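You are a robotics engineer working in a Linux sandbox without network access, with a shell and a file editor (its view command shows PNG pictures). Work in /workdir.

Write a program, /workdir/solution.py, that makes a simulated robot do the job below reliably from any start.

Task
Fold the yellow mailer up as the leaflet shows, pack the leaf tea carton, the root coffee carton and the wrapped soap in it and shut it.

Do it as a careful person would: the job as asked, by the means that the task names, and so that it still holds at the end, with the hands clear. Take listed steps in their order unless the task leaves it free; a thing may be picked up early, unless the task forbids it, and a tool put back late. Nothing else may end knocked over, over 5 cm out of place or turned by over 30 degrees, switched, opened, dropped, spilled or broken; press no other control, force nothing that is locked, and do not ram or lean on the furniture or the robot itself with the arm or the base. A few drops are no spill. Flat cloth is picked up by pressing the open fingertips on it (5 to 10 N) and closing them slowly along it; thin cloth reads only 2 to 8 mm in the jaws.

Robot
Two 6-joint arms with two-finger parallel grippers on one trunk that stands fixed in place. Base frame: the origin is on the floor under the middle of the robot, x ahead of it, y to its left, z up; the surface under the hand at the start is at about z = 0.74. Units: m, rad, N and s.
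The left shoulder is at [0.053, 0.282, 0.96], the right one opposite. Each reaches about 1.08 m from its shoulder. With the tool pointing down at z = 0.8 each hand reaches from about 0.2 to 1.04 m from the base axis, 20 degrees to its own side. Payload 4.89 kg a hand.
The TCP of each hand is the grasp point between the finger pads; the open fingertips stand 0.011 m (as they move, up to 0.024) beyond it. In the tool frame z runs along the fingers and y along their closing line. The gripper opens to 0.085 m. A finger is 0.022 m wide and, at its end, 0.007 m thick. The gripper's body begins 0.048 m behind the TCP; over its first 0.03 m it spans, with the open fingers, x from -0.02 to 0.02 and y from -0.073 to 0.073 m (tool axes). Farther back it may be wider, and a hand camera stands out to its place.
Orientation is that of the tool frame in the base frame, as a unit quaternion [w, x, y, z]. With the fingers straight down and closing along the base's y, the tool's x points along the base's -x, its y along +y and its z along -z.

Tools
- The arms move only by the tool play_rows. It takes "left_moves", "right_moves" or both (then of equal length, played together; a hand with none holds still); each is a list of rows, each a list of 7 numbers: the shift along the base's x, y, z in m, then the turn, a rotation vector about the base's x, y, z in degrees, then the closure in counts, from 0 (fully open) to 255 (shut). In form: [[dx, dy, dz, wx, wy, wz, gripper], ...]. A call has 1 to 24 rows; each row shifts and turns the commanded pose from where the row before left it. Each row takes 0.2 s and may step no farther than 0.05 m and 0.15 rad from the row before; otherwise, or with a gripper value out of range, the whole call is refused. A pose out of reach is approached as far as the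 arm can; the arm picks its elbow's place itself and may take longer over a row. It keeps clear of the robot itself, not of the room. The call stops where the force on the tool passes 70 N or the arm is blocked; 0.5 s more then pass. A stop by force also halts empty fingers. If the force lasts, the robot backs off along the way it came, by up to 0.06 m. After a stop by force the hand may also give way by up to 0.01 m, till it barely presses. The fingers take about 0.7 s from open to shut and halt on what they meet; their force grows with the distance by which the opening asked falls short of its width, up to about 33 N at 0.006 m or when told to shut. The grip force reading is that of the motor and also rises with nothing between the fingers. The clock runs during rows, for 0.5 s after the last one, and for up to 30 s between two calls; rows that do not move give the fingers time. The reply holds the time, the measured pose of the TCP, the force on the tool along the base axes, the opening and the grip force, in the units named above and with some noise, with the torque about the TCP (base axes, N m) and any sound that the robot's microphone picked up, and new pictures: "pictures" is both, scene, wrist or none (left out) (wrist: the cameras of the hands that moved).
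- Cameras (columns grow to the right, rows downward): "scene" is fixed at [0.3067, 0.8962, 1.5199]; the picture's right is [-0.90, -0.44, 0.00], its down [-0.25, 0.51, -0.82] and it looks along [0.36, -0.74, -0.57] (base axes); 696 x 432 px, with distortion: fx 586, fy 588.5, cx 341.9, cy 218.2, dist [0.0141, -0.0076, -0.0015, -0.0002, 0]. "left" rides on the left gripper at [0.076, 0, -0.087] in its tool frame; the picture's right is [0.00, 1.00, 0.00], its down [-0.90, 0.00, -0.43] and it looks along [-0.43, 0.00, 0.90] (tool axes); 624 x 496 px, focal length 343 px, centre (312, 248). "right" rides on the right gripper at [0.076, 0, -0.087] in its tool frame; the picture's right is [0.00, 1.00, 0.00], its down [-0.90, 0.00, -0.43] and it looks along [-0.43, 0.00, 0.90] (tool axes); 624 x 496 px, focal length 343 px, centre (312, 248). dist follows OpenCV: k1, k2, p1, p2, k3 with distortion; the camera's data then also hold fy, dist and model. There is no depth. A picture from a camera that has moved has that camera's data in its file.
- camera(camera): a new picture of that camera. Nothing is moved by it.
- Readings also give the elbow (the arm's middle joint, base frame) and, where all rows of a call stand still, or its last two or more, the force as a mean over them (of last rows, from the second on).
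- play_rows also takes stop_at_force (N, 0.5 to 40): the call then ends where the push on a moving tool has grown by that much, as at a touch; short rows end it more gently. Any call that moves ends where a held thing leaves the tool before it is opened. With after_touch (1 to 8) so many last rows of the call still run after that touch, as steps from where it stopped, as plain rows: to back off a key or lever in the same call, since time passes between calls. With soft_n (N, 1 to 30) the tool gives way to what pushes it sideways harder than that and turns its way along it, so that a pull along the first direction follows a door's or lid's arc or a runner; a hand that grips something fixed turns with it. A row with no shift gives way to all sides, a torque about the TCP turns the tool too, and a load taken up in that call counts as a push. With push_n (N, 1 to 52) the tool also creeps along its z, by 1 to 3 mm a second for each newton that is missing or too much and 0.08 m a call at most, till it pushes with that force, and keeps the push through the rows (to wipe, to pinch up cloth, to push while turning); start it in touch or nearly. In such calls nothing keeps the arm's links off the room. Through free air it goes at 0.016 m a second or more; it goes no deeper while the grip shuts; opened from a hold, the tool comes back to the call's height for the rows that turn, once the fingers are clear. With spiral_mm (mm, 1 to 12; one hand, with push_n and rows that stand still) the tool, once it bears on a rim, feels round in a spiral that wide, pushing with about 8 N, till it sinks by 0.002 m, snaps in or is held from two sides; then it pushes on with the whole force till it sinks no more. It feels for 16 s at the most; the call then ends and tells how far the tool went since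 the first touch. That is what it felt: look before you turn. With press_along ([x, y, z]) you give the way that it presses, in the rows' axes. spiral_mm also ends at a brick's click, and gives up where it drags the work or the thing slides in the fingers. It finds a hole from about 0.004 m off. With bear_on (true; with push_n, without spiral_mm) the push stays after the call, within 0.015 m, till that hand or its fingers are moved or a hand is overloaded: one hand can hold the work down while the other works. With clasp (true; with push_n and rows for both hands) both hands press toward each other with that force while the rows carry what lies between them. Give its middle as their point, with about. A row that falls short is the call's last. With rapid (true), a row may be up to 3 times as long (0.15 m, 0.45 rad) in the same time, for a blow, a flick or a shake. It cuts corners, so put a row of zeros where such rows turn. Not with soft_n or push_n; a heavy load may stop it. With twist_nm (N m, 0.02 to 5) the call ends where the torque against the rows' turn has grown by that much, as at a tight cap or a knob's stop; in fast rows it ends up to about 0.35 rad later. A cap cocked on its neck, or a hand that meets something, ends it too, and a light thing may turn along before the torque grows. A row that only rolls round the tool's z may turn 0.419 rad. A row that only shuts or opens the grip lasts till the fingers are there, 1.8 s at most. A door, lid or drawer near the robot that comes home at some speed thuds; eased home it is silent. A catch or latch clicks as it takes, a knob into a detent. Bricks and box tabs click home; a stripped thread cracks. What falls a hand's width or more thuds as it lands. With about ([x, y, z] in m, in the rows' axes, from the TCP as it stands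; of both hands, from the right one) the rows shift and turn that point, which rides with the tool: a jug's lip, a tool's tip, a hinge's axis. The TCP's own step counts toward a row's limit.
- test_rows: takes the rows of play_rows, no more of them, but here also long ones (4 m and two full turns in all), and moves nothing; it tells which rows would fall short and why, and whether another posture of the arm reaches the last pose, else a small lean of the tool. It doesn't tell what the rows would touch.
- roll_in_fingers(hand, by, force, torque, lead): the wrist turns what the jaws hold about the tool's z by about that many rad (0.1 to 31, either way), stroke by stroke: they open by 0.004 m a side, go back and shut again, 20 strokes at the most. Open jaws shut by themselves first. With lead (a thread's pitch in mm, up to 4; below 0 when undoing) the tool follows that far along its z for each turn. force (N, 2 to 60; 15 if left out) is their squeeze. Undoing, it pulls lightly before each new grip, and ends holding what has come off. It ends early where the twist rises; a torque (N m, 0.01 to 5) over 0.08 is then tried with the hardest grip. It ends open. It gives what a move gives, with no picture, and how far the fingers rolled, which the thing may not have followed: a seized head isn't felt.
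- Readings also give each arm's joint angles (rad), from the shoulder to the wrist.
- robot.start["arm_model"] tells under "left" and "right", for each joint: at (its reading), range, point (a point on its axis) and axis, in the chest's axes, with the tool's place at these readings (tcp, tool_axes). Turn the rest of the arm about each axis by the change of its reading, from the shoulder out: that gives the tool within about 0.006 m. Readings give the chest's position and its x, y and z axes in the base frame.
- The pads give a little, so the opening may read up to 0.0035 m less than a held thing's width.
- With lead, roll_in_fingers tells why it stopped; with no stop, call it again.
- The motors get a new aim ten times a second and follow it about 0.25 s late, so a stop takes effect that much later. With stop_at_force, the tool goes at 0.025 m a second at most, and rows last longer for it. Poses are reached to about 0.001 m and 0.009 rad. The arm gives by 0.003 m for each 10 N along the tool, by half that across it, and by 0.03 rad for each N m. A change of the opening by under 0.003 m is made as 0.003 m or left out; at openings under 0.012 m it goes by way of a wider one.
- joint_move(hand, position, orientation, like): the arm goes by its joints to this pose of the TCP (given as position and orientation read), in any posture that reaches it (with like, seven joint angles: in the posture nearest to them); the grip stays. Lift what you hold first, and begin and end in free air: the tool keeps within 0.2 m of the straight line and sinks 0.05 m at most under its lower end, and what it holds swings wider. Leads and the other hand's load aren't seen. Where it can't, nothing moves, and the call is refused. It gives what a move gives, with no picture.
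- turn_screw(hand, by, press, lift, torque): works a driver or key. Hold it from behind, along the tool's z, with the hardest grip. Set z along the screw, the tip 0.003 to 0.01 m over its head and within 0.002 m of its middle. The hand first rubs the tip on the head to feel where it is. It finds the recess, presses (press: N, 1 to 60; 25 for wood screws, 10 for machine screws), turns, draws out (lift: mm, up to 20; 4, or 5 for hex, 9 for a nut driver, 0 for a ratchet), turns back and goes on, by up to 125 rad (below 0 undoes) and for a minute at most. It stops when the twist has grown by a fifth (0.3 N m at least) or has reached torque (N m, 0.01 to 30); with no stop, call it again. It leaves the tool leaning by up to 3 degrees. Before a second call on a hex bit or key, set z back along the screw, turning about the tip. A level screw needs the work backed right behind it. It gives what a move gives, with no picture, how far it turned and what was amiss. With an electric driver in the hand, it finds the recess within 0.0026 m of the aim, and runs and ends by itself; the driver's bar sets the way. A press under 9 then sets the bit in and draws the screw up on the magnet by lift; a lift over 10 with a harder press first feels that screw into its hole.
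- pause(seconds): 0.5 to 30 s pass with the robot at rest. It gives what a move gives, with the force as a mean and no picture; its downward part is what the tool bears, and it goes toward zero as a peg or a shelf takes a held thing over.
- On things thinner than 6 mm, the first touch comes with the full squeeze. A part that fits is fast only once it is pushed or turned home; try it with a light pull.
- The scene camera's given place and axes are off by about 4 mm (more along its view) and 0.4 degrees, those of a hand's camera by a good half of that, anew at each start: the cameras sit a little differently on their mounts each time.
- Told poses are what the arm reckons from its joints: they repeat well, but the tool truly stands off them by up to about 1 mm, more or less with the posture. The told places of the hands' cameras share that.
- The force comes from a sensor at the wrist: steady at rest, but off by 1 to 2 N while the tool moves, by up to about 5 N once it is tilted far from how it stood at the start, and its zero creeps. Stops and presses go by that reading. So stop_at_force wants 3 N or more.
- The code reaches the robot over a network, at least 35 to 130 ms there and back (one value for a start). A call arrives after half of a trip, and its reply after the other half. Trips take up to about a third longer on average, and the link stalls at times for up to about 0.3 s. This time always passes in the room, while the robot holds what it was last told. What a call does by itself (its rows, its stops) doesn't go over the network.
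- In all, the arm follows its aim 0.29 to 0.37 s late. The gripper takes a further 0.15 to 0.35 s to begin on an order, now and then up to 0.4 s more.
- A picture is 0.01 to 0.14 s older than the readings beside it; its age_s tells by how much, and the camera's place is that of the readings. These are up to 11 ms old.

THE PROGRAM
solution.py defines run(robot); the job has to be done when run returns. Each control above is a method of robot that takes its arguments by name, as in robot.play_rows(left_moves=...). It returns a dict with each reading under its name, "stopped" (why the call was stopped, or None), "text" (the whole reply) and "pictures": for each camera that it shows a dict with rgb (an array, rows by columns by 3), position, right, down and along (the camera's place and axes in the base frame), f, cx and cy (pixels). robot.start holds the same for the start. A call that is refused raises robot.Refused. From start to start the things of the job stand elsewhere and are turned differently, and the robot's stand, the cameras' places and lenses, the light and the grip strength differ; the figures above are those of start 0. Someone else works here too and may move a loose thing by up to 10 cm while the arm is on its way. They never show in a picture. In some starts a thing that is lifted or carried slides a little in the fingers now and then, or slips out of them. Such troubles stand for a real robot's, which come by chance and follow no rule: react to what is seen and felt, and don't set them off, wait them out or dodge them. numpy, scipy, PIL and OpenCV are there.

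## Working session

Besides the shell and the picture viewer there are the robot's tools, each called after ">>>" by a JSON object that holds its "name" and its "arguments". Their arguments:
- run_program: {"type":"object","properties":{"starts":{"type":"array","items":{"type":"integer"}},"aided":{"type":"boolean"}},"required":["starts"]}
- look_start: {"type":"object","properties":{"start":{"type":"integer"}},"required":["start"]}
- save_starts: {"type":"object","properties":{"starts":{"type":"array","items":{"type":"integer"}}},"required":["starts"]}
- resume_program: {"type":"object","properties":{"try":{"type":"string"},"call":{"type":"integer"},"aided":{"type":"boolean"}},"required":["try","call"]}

Start 0 reads:
clock: 0.0
left_position: [0.6563, 0.2543, 1.0006]
left_orientation: [0.0, 0.0, 1.0, 0.0]
left_force: [0.0, 0.0, 0.0]
left_torque: [0.0, 0.0, 0.0]
left_width: 0.0853
left_gripper_force: 0.1
left_joint angles: [0.052, 0.314, 0.0, 1.571, 1.885, 1.571, 0.052]
left_elbow: [0.1911, 0.4059, 1.3641]
right_position: [0.638, -0.3171, 0.9873]
right_orientation: [0.0, 0.0, 1.0, 0.0]
right_force: [0.0, 0.0, 0.0]
right_torque: [0.0, 0.0, 0.0]
right_width: 0.0853
right_gripper_force: 0.0
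right_joint angles: [-0.054, 0.253, 0.0, 1.689, 1.943, 1.571, -0.052]
right_elbow: [0.166, -0.4192, 1.371]
chest position: [0.0001, 0.0, 0.9598]
chest axes: [[1.0, -0.0004, 0.0], [0.0004, 1.0, 0.0], [0.0, 0.0, 1.0]]
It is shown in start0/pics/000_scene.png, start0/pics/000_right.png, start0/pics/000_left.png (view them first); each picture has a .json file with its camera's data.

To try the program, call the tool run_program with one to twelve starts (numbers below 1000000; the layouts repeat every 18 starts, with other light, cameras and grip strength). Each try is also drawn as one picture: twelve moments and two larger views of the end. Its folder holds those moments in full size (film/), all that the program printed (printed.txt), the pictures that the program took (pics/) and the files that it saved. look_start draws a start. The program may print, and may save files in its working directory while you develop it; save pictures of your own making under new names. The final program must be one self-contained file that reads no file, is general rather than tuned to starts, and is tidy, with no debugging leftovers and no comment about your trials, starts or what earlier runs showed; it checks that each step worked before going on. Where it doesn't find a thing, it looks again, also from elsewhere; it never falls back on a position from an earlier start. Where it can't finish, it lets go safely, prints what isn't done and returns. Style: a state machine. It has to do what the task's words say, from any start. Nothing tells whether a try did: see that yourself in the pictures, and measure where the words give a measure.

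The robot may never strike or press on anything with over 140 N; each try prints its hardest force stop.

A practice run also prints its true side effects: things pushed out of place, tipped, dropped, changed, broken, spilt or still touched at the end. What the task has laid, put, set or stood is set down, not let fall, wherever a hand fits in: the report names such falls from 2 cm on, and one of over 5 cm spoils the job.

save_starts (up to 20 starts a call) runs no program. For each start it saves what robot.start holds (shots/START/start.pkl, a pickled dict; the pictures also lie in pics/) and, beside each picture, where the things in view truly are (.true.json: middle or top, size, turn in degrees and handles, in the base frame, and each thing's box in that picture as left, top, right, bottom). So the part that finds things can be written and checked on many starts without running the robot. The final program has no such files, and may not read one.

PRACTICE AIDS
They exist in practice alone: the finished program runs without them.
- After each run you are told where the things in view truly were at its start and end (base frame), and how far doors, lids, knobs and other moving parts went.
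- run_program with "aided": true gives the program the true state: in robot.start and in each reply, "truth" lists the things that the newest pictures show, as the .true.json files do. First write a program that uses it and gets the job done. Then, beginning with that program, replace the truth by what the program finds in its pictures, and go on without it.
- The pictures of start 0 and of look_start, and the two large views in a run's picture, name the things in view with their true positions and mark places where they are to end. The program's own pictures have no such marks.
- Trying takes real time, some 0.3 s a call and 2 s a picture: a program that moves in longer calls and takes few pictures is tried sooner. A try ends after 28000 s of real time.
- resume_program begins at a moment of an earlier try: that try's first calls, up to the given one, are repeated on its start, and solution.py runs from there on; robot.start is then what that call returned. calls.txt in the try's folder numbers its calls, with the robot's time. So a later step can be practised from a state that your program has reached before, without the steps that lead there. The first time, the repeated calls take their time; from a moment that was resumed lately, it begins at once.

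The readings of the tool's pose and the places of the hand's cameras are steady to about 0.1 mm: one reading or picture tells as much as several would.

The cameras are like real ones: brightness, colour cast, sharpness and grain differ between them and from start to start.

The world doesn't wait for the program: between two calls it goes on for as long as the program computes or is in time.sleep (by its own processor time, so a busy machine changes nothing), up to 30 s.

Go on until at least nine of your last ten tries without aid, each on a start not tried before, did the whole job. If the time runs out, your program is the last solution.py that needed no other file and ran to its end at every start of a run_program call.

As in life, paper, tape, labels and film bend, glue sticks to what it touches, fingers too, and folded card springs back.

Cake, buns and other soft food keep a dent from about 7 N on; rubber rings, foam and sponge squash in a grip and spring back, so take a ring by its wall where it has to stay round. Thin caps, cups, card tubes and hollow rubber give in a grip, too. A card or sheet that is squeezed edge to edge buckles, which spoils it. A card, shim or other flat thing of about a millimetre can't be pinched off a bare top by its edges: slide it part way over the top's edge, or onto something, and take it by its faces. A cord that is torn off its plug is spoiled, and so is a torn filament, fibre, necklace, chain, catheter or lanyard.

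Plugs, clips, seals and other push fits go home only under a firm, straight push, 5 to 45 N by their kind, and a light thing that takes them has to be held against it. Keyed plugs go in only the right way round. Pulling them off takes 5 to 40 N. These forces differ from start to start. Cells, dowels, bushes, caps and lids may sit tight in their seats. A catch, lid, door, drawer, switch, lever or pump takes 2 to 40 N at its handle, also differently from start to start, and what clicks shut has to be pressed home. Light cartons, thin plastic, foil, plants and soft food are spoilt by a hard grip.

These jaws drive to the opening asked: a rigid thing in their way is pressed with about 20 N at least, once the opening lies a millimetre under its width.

```bash
cd /workdir && ls -laR . | head -50 && cat start0/pics/*.json && nproc && free -g
```

```text
.:
total 16
drwxr-xr-x  4 agent agent 4096 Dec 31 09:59 .
drwxr-xr-x 22 root  root  4096 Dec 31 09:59 ..
drwxr-xr-x  2 agent agent 4096 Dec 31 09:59 pics
drwxr-xr-x  3 agent agent 4096 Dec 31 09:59 start0

./pics:
total 8
drwxr-xr-x 2 agent agent 4096 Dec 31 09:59 .
drwxr-xr-x 4 agent agent 4096 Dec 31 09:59 ..

./start0:
total 12
drwxr-xr-x 3 agent agent 4096 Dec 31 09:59 .
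drwxr-xr-x 4 agent agent 4096 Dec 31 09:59 ..
drwxr-xr-x 2 agent agent 4096 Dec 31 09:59 pics

./start0/pics:
total 1216
drwxr-xr-x 2 agent agent   4096 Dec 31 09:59 .
drwxr-xr-x 3 agent agent   4096 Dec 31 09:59 ..
-rw-r--r-- 1 agent agent    196 Jan  1  1970 000_left.json
-rw-r--r-- 1 agent agent 325834 Jan  1  1970 000_left.png
-rw-r--r-- 1 agent agent    195 Jan  1  1970 000_right.json
-rw-r--r-- 1 agent agent 433940 Jan  1  1970 000_right.png
-rw-r--r-- 1 agent agent    279 Jan  1  1970 000_scene.json
-rw-r--r-- 1 agent agent 460581 Jan  1  1970 000_scene.png
{"position": [0.5821, 0.2541, 1.0878], "right": [0.001, 1.0, -0.0004], "down": [0.9027, -0.0008, 0.4304], "along": [0.4304, -0.0008, -0.9027], "f": 343.0, "cx": 312.0, "cy": 248.0, "age_s": 0.047}{"position": [0.5622, -0.3169, 1.0747], "right": [0.0012, 1.0, -0.001], "down": [0.9024, -0.0007, 0.431], "along": [0.431, -0.0015, -0.9024], "f": 343.0, "cx": 312.0, "cy": 248.0, "age_s": 0.037}{"position": [0.3067, 0.8962, 1.5199], "right": [-0.8965, -0.4431, 0.0], "down": [-0.2514, 0.5086, -0.8235], "along": [0.3649, -0.7382, -0.5674], "f": 586.0, "cx": 341.9, "cy": 218.2, "fy": 588.5, "dist": [0.0141, -0.0076, -0.0015, -0.0002, 0], "model": "radial", "age_s": 0.038}2
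               total        used        free      shared  buff/cache   available
Mem:               3           0           3           0           0           3
Swap:              0           0           0
```

View /workdir/start0/pics/000_scene.png

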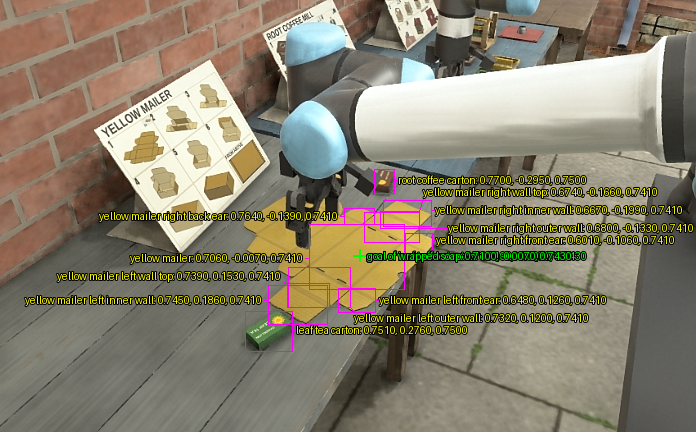

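View /workdir/start0/pics/000_right.png

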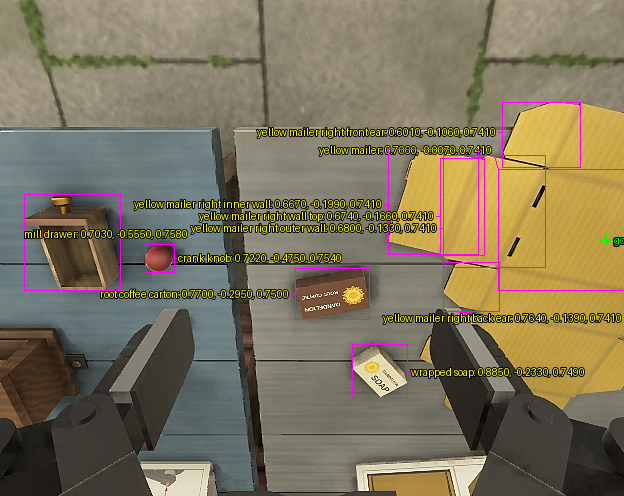

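View /workdir/start0/pics/000_left.png

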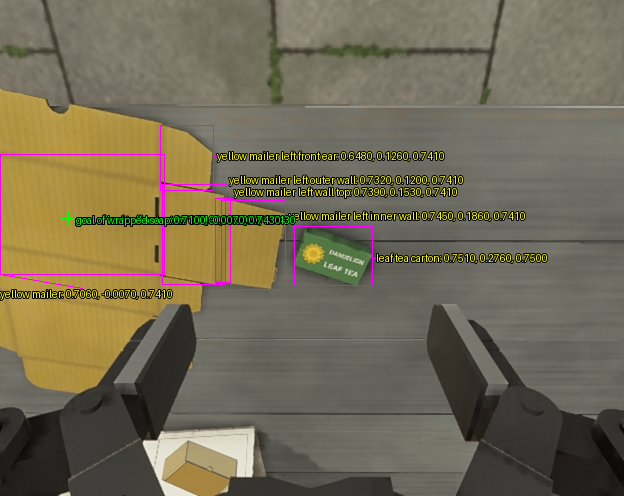

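>>> {"name": "save_starts", "arguments": {"starts": [0,1,2,3,4,5,6,7,8,9,10,11,12,13,14,15,16,17]}}

```text
shots/0: start.pkl, pics/000_scene.true.json, pics/000_right.true.json, pics/000_left.true.json
shots/1: start.pkl, pics/000_scene.true.json, pics/000_right.true.json, pics/000_left.true.json
shots/2: start.pkl, pics/000_scene.true.json, pics/000_right.true.json, pics/000_left.true.json
shots/3: start.pkl, pics/000_scene.true.json, pics/000_right.true.json, pics/000_left.true.json
shots/4: start.pkl, pics/000_scene.true.json, pics/000_right.true.json, pics/000_left.true.json
shots/5: start.pkl, pics/000_scene.true.json, pics/000_right.true.json, pics/000_left.true.json
shots/6: start.pkl, pics/000_scene.true.json, pics/000_right.true.json, pics/000_left.true.json
shots/7: start.pkl, pics/000_scene.true.json, pics/000_right.true.json, pics/000_left.true.json
shots/8: start.pkl, pics/000_scene.true.json, pics/000_right.true.json, pics/000_left.true.json
shots/9: start.pkl, pics/000_scene.true.json, pics/000_right.true.json, pics/000_left.true.json
shots/10: start.pkl, pics/000_scene.true.json, pics/000_right.true.json, pics/000_left.true.json
shots/11: start.pkl, pics/000_scene.true.json, pics/000_right.true.json, pics/000_left.true.json
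shots/12: start.pkl, pics/000_scene.true.json, pics/000_right.true.json, pics/000_left.true.json
shots/13: start.pkl, pics/000_scene.true.json, pics/000_right.true.json, pics/000_left.true.json
shots/14: start.pkl, pics/000_scene.true.json, pics/000_right.true.json, pics/000_left.true.json
shots/15: start.pkl, pics/000_scene.true.json, pics/000_right.true.json, pics/000_left.true.json
shots/16: start.pkl, pics/000_scene.true.json, pics/000_right.true.json, pics/000_left.true.json
shots/17: start.pkl, pics/000_scene.true.json, pics/000_right.true.json, pics/000_left.true.json
```

```bash
cd /workdir && ls -R . | head -60; python3 -c "import sys, numpy, scipy, cv2; print(sys.version, numpy.__version__, scipy.__version__, cv2.__version__)"; pip list 2>/dev/null
```

```text
.:
pics
shots
start0

./pics:

./shots:
0
1
10
11
12
13
14
15
16
17
2
3
4
5
6
7
8
9

./shots/0:
pics
start.pkl

./shots/0/pics:
000_left.json
000_left.png
000_left.true.json
000_right.json
000_right.png
000_right.true.json
000_scene.json
000_scene.png
000_scene.true.json

./shots/1:
pics
start.pkl

./shots/1/pics:
000_left.json
000_left.png
000_left.true.json
000_right.json
000_right.png
000_right.true.json
000_scene.json
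000_scene.png
000_scene.true.json

./shots/10:
pics
start.pkl
3.13.15 (main, Aug  5 2026, 12:25:43) [GCC 15.3.0] 2.3.5 1.16.1 4.12.0
```

```bash
cd /workdir && for c in scene right left; do echo $c; python3 -c "
import json
d=json.load(open('shots/0/pics/000_$c.true.json'))
print(type(d))
for k in (d if isinstance(d,list) else d.items()): print(k)
"; done; python3 -c "
import pickle
d=pickle.load(open('shots/0/start.pkl','rb'))
for k,v in d.items():
    if k!='pictures': print(k,':',v)
    else:
        for c,p in v.items(): print(c,{a:b for a,b in p.items() if a!='rgb'})
"
```

```text
scene
<class 'dict'>
('time_s', 0.0)
('things', [{'name': 'yellow mailer', 'centre': [0.706, -0.007, 0.741], 'size': [0.196, 0.108, 0.003], 'yaw': -101.0, 'tilt': 0, 'foot_top_z': [0.74, 0.743], 'box': [309, 224, 404, 289]}, {'name': 'leaf tea carton', 'centre': [0.751, 0.276, 0.75], 'size': [0.075, 0.042, 0.02], 'yaw': 69.0, 'tilt': 0, 'foot_top_z': [0.74, 0.76], 'box': [245, 311, 292, 351]}, {'name': 'yellow mailer inside', 'top': [0.71, -0.007, 0.743], 'size': [0.152, 0.081], 'yaw': -101.0}, {'name': 'root coffee carton', 'centre': [0.77, -0.295, 0.75], 'size': [0.075, 0.042, 0.02], 'yaw': -79.0, 'tilt': 0, 'foot_top_z': [0.74, 0.76], 'box': [374, 169, 394, 193]}, {'name': 'wrapped soap', 'centre': [0.885, -0.233, 0.749], 'size': [0.062, 0.04, 0.018], 'yaw': 38.0, 'tilt': 0, 'foot_top_z': [0.74, 0.758]}, {'name': 'yellow mailer right inner wall', 'centre': [0.667, -0.199, 0.741], 'handles': [[0.663, -0.221, 0.741]], 'moves': 'turns', 'axis': [-0.98, 0.2, 0.0], 'pivot': [0.673, -0.169, 0.741], 'now': 0.0, 'shut_open': [90.0, 0.0], 'box': [383, 200, 431, 226]}, {'name': 'yellow mailer left inner wall', 'centre': [0.745, 0.186, 0.741], 'handles': [[0.75, 0.207, 0.741]], 'moves': 'turns',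 'axis': [0.98, -0.2, 0.0], 'pivot': [0.739, 0.156, 0.741], 'now': 0.0, 'shut_open': [90.0, 0.0], 'box': [268, 285, 327, 324]}, {'name': 'yellow mailer left front ear', 'centre': [0.648, 0.126, 0.741], 'handles': [[0.656, 0.143, 0.741]], 'moves': 'turns', 'axis': [0.98, -0.2, 0.0], 'pivot': [0.641, 0.103, 0.741], 'now': -0.0, 'shut_open': [90.0, 0.0], 'box': [338, 288, 375, 312]}, {'name': 'yellow mailer left wall top', 'centre': [0.739, 0.153, 0.741], 'moves': 'turns', 'axis': [0.98, -0.2, 0.0], 'pivot': [0.738, 0.15, 0.741], 'now': 0.0, 'shut_open': [90.0, 0.0], 'box': [287, 283, 329, 307]}, {'name': 'yellow mailer right wall top', 'centre': [0.674, -0.166, 0.741], 'moves': 'turns', 'axis': [-0.98, 0.2, 0.0], 'pivot': [0.674, -0.163, 0.741], 'now': 0.0, 'shut_open': [90.0, 0.0], 'box': [380, 211, 419, 228]}, {'name': 'crank knob', 'centre': [0.722, -0.475, 0.754], 'size': [0.025, 0.025, 0.029], 'yaw': -90.0, 'tilt': 0, 'foot_top_z': [0.74, 0.769]}, {'name': 'yellow mailer left outer wall', 'centre': [0.732, 0.12, 0.741], 'moves': 'turns', 'axis': [0.98, -0.2, 0.0], 'pivot': [0.726, 0.09, 0.741], 'now': -0.0, 'shut_open': [90.0, 0.0], 'box': [288, 267, 350, 307]}, {'name': 'yellow mailer right outer wall', 'centre': [0.68, -0.133, 0.741], 'moves': 'turns', 'axis': [-0.98, 0.2, 0.0], 'pivot': [0.687, -0.103, 0.741], 'now': -0.0, 'shut_open': [90.0, 0.0], 'box': [364, 212, 419, 242]}, {'name': 'yellow mailer right front ear', 'centre': [0.601, -0.106, 0.741], 'handles': [[0.601, -0.125, 0.741]], 'moves': 'turns', 'axis': [-0.98, 0.2, 0.0], 'pivot': [0.604, -0.083, 0.741], 'now': -0.0, 'shut_open': [90.0, 0.0], 'box': [405, 233, 432, 253]}, {'name': 'yellow mailer right back ear', 'centre': [0.764, -0.139, 0.741], 'handles': [[0.757, -0.156, 0.741]], 'moves': 'turns', 'axis':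 [-0.98, 0.2, 0.0], 'pivot': [0.771, -0.117, 0.741], 'now': 0.0, 'shut_open': [90.0, 0.0], 'box': [344, 208, 374, 224]}, {'name': 'mill drawer', 'centre': [0.703, -0.555, 0.758], 'size': [0.058, 0.098, 0.036], 'yaw': -90.0, 'tilt': 0, 'foot_top_z': [0.74, 0.776]}])
right
<class 'dict'>
('time_s', 0.0)
('things', [{'name': 'yellow mailer', 'centre': [0.706, -0.007, 0.741], 'size': [0.196, 0.108, 0.003], 'yaw': -101.0, 'tilt': 0, 'foot_top_z': [0.74, 0.743], 'box': [498, 169, 624, 290]}, {'name': 'leaf tea carton', 'centre': [0.751, 0.276, 0.75], 'size': [0.075, 0.042, 0.02], 'yaw': 69.0, 'tilt': 0, 'foot_top_z': [0.74, 0.76]}, {'name': 'yellow mailer inside', 'top': [0.71, -0.007, 0.743], 'size': [0.152, 0.081], 'yaw': -101.0}, {'name': 'root coffee carton', 'centre': [0.77, -0.295, 0.75], 'size': [0.075, 0.042, 0.02], 'yaw': -79.0, 'tilt': 0, 'foot_top_z': [0.74, 0.76], 'box': [295, 268, 369, 319]}, {'name': 'wrapped soap', 'centre': [0.885, -0.233, 0.749], 'size': [0.062, 0.04, 0.018], 'yaw': 38.0, 'tilt': 0, 'foot_top_z': [0.74, 0.758], 'box': [352, 344, 407, 397]}, {'name': 'yellow mailer right inner wall', 'centre': [0.667, -0.199, 0.741], 'handles': [[0.663, -0.221, 0.741]], 'moves': 'turns', 'axis': [-0.98, 0.2, 0.0], 'pivot': [0.673, -0.169, 0.741], 'now': 0.0, 'shut_open': [90.0, 0.0], 'box': [388, 149, 478, 254]}, {'name': 'yellow mailer left inner wall', 'centre': [0.745, 0.186, 0.741], 'handles': [[0.75, 0.207, 0.741]], 'moves': 'turns', 'axis': [0.98, -0.2, 0.0], 'pivot': [0.739, 0.156, 0.741], 'now': 0.0, 'shut_open': [90.0, 0.0]}, {'name': 'yellow mailer left front ear', 'centre': [0.648, 0.126, 0.741], 'handles': [[0.656, 0.143, 0.741]], 'moves': 'turns', 'axis': [0.98, -0.2, 0.0], 'pivot': [0.641, 0.103, 0.741], 'now': -0.0, 'shut_open': [90.0, 0.0]}, {'name':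 'yellow mailer left wall top', 'centre': [0.739, 0.153, 0.741], 'moves': 'turns', 'axis': [0.98, -0.2, 0.0], 'pivot': [0.738, 0.15, 0.741], 'now': 0.0, 'shut_open': [90.0, 0.0]}, {'name': 'yellow mailer right wall top', 'centre': [0.674, -0.166, 0.741], 'moves': 'turns', 'axis': [-0.98, 0.2, 0.0], 'pivot': [0.674, -0.163, 0.741], 'now': 0.0, 'shut_open': [90.0, 0.0], 'box': [440, 158, 484, 255]}, {'name': 'crank knob', 'centre': [0.722, -0.475, 0.754], 'size': [0.025, 0.025, 0.029], 'yaw': -90.0, 'tilt': 0, 'foot_top_z': [0.74, 0.769], 'box': [145, 244, 174, 272]}, {'name': 'yellow mailer left outer wall', 'centre': [0.732, 0.12, 0.741], 'moves': 'turns', 'axis': [0.98, -0.2, 0.0], 'pivot': [0.726, 0.09, 0.741], 'now': -0.0, 'shut_open': [90.0, 0.0]}, {'name': 'yellow mailer right outer wall', 'centre': [0.68, -0.133, 0.741], 'moves': 'turns', 'axis': [-0.98, 0.2, 0.0], 'pivot': [0.687, -0.103, 0.741], 'now': -0.0, 'shut_open': [90.0, 0.0], 'box': [443, 155, 545, 267]}, {'name': 'yellow mailer right front ear', 'centre': [0.601, -0.106, 0.741], 'handles': [[0.601, -0.125, 0.741]], 'moves': 'turns', 'axis': [-0.98, 0.2, 0.0], 'pivot': [0.604, -0.083, 0.741], 'now': -0.0, 'shut_open': [90.0, 0.0], 'box': [502, 102, 580, 167]}, {'name': 'yellow mailer right back ear', 'centre': [0.764, -0.139, 0.741], 'handles': [[0.757, -0.156, 0.741]], 'moves': 'turns', 'axis': [-0.98, 0.2, 0.0], 'pivot': [0.771, -0.117, 0.741], 'now': 0.0, 'shut_open': [90.0, 0.0], 'box': [443, 262, 499, 311]}, {'name': 'mill drawer', 'centre': [0.703, -0.555, 0.758], 'size': [0.058, 0.098, 0.036], 'yaw': -90.0, 'tilt': 0, 'foot_top_z': [0.74, 0.776], 'box': [24, 194, 120, 290]}])
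left
<class 'dict'>
('time_s', 0.0)
('things', [{'name': 'yellow mailer', 'centre': [0.706, -0.007, 0.741], 'size': [0.196, 0.108, 0.003], 'yaw': -101.0, 'tilt': 0, 'foot_top_z': [0.74, 0.743], 'box': [0, 154, 164, 274]}, {'name': 'leaf tea carton', 'centre': [0.751, 0.276, 0.75], 'size': [0.075, 0.042, 0.02], 'yaw': 69.0, 'tilt': 0, 'foot_top_z': [0.74, 0.76], 'box': [294, 226, 372, 285]}, {'name': 'yellow mailer inside', 'top': [0.71, -0.007, 0.743], 'size': [0.152, 0.081], 'yaw': -101.0}, {'name': 'root coffee carton', 'centre': [0.77, -0.295, 0.75], 'size': [0.075, 0.042, 0.02], 'yaw': -79.0, 'tilt': 0, 'foot_top_z': [0.74, 0.76]}, {'name': 'wrapped soap', 'centre': [0.885, -0.233, 0.749], 'size': [0.062, 0.04, 0.018], 'yaw': 38.0, 'tilt': 0, 'foot_top_z': [0.74, 0.758]}, {'name': 'yellow mailer right inner wall', 'centre': [0.667, -0.199, 0.741], 'handles': [[0.663, -0.221, 0.741]], 'moves': 'turns', 'axis': [-0.98, 0.2, 0.0], 'pivot': [0.673, -0.169, 0.741], 'now': 0.0, 'shut_open': [90.0, 0.0]}, {'name': 'yellow mailer left inner wall', 'centre': [0.745, 0.186, 0.741], 'handles': [[0.75, 0.207, 0.741]], 'moves': 'turns', 'axis': [0.98, -0.2, 0.0], 'pivot': [0.739, 0.156, 0.741], 'now': 0.0, 'shut_open': [90.0, 0.0], 'box': [221, 200, 285, 289]}, {'name': 'yellow mailer left front ear', 'centre': [0.648, 0.126, 0.741], 'handles': [[0.656, 0.143, 0.741]], 'moves': 'turns', 'axis': [0.98, -0.2, 0.0], 'pivot': [0.641, 0.103, 0.741], 'now': -0.0, 'shut_open': [90.0, 0.0], 'box': [160, 125, 213, 190]}, {'name': 'yellow mailer left wall top', 'centre': [0.739, 0.153, 0.741], 'moves': 'turns', 'axis': [0.98, -0.2, 0.0], 'pivot': [0.738, 0.15, 0.741], 'now': 0.0, 'shut_open': [90.0, 0.0], 'box': [215, 198, 230, 282]}, {'name': 'yellow mailer right wall top', 'centre': [0.674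, -0.166, 0.741], 'moves': 'turns', 'axis': [-0.98, 0.2, 0.0], 'pivot': [0.674, -0.163, 0.741], 'now': 0.0, 'shut_open': [90.0, 0.0]}, {'name': 'crank knob', 'centre': [0.722, -0.475, 0.754], 'size': [0.025, 0.025, 0.029], 'yaw': -90.0, 'tilt': 0, 'foot_top_z': [0.74, 0.769]}, {'name': 'yellow mailer left outer wall', 'centre': [0.732, 0.12, 0.741], 'moves': 'turns', 'axis': [0.98, -0.2, 0.0], 'pivot': [0.726, 0.09, 0.741], 'now': -0.0, 'shut_open': [90.0, 0.0], 'box': [162, 184, 225, 284]}, {'name': 'yellow mailer right outer wall', 'centre': [0.68, -0.133, 0.741], 'moves': 'turns', 'axis': [-0.98, 0.2, 0.0], 'pivot': [0.687, -0.103, 0.741], 'now': -0.0, 'shut_open': [90.0, 0.0]}, {'name': 'yellow mailer right front ear', 'centre': [0.601, -0.106, 0.741], 'handles': [[0.601, -0.125, 0.741]], 'moves': 'turns', 'axis': [-0.98, 0.2, 0.0], 'pivot': [0.604, -0.083, 0.741], 'now': -0.0, 'shut_open': [90.0, 0.0]}, {'name': 'yellow mailer right back ear', 'centre': [0.764, -0.139, 0.741], 'handles': [[0.757, -0.156, 0.741]], 'moves': 'turns', 'axis': [-0.98, 0.2, 0.0], 'pivot': [0.771, -0.117, 0.741], 'now': 0.0, 'shut_open': [90.0, 0.0]}, {'name': 'mill drawer', 'centre': [0.703, -0.555, 0.758], 'size': [0.058, 0.098, 0.036], 'yaw': -90.0, 'tilt': 0, 'foot_top_z': [0.74, 0.776]}])
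stopped : None
text : clock: 0.0
left_position: [0.6563, 0.2543, 1.0006]
left_orientation: [0.0, 0.0, 1.0, 0.0]
left_force: [0.0, 0.0, 0.0]
left_torque: [0.0, 0.0, 0.0]
left_width: 0.0853
left_gripper_force: 0.1
left_joint angles: [0.052, 0.314, 0.0, 1.571, 1.885, 1.571, 0.052]
left_elbow: [0.1911, 0.4059, 1.3641]
right_position: [0.638, -0.3171, 0.9873]
right_orientation: [0.0, 0.0, 1.0, 0.0]
right_force: [0.0, 0.0, 0.0]
right_torque: [0.0, 0.0, 0.0]
right_width: 0.0853
right_gripper_force: 0.0
right_joint angles: [-0.054, 0.253, 0.0, 1.689, 1.943, 1.571, -0.052]
right_elbow: [0.166, -0.4192, 1.371]
chest position: [0.0001, 0.0, 0.9598]
chest axes: [[1.0, -0.0004, 0.0], [0.0004, 1.0, 0.0], [0.0, 0.0, 1.0]]
clock : 0.0
left_position : [0.6563, 0.2543, 1.0006]
left_orientation : [0.0, 0.0, 1.0, 0.0]
left_force : [0.0, 0.0, 0.0]
left_torque : [0.0, 0.0, 0.0]
left_width : 0.0853
left_gripper_force : 0.1
left_joint angles : [0.052, 0.314, 0.0, 1.571, 1.885, 1.571, 0.052]
left_elbow : [0.1911, 0.4059, 1.3641]
right_position : [0.638, -0.3171, 0.9873]
right_orientation : [0.0, 0.0, 1.0, 0.0]
right_force : [0.0, 0.0, 0.0]
right_torque : [0.0, 0.0, 0.0]
right_width : 0.0853
right_gripper_force : 0.0
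right_joint angles : [-0.054, 0.253, 0.0, 1.689, 1.943, 1.571, -0.052]
right_elbow : [0.166, -0.4192, 1.371]
chest position : [0.0001, 0.0, 0.9598]
chest axes : [[1.0, -0.0004, 0.0], [0.0004, 1.0, 0.0], [0.0, 0.0, 1.0]]
scene {'position': array([0.3067, 0.8962, 1.5199]), 'right': array([-0.8965, -0.4431,  0.    ]), 'down': array([-0.2514,  0.5086, -0.8235]), 'along': array([ 0.3649, -0.7382, -0.5674]), 'f': 586.0, 'cx': 341.9, 'cy': 218.2, 'fy': 588.5, 'dist': array([ 0.0141, -0.0076, -0.0015, -0.0002,  0.    ]), 'model': 'radial', 'age_s': 0.038}
right {'position': array([ 0.5622, -0.3169,  1.0747]), 'right': array([ 0.0012,  1.    , -0.001 ]), 'down': array([ 9.024e-01, -7.000e-04,  4.310e-01]), 'along': array([ 0.431 , -0.0015, -0.9024]), 'f': 343.0, 'cx': 312.0, 'cy': 248.0, 'age_s': 0.037}
left {'position': array([0.5821, 0.2541, 1.0878]), 'right': array([ 1.e-03,  1.e+00, -4.e-04]), 'down': array([ 9.027e-01, -8.000e-04,  4.304e-01]), 'along': array([ 4.304e-01, -8.000e-04, -9.027e-01]), 'f': 343.0, 'cx': 312.0, 'cy': 248.0, 'age_s': 0.047}
arm_model : {'left': {'at': [0.05271, 0.31451, 0.0, 1.57132, 1.88565, 1.57062, 0.05236], 'range': [[-2.96706, 2.96706], [-1.65806, 1.95477], [0.0, 0.0], [0.03491, 2.86234], [-1.15192, 4.76475], [-2.96706, 2.96706], [-3.05433, 3.05433]], 'point': [[0.06, 0.42, 0.0], [0.0527, 0.2822, 0.0], [0.0527, 0.2822, 0.0], [0.1909, 0.4061, 0.4041], [0.5631, 0.3864, 0.2827], [0.5564, 0.2596, 0.2827], [0.6563, 0.2543, 0.1827]], 'axis': [[0.0, 0.0, -1.0], [0.0527, 0.9986, 0.0], [0.0, 0.0, 0.0], [0.0527, 0.9986, 0.0], [-0.0527, -0.9986, 0.0], [0.9986, -0.0527, -0.0002], [0.0002, 0.0001, 1.0]], 'slides': [False, False, False, False, False, False, False], 'tcp': [0.6562, 0.2543, 0.0406], 'tool_axes': [[-1.0, 0.0003, 0.0002], [0.0003, 1.0, -0.0001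], [-0.0002, -0.0001, -1.0]]}, 'right': {'at': [-0.05341, 0.2529, 0.0, 1.68896, 1.94203, 1.57115, -0.05306], 'range': [[-2.96706, 2.96706], [-1.65806, 1.95477], [0.0, 0.0], [0.03491, 2.86234], [-1.15192, 4.76475], [-2.96706, 2.96706], [-3.05433, 3.05433]], 'point': [[0.06, -0.42, 0.0], [0.0674, -0.2822, 0.0], [0.0674, -0.2822, 0.0], [0.1666, -0.4187, 0.4115], [0.5314, -0.4382, 0.2693], [0.5382, -0.3113, 0.2693], [0.638, -0.3167, 0.1693]], 'axis': [[0.0, 0.0, 1.0], [0.0533, 0.9986, 0.0], [0.0, 0.0, 0.0], [0.0533, 0.9986, 0.0], [-0.0533, -0.9986, 0.0], [-0.9986, 0.0533, -0.0002], [0.0002, -0.0004, -1.0]], 'slides': [False, False, False, False, False, False, False], 'tcp': [0.6381, -0.3168, 0.0273], 'tool_axes': [[-1.0, 0.0003, -0.0002], [0.0003, 1.0, -0.0004], [0.0002, -0.0004, -1.0]]}}
```

```bash
cd /workdir && mkdir -p tmp && python3 -c "
from PIL import Image
for g in range(2):
    W=Image.new('RGB',(696*3,432*3))
    for i in range(9):
        W.paste(Image.open(f'shots/{g*9+i}/pics/000_scene.png'),((i%3)*696,(i//3)*432))
    W.save(f'tmp/scenes{g}.png')
"
```

```text
(no output)
```

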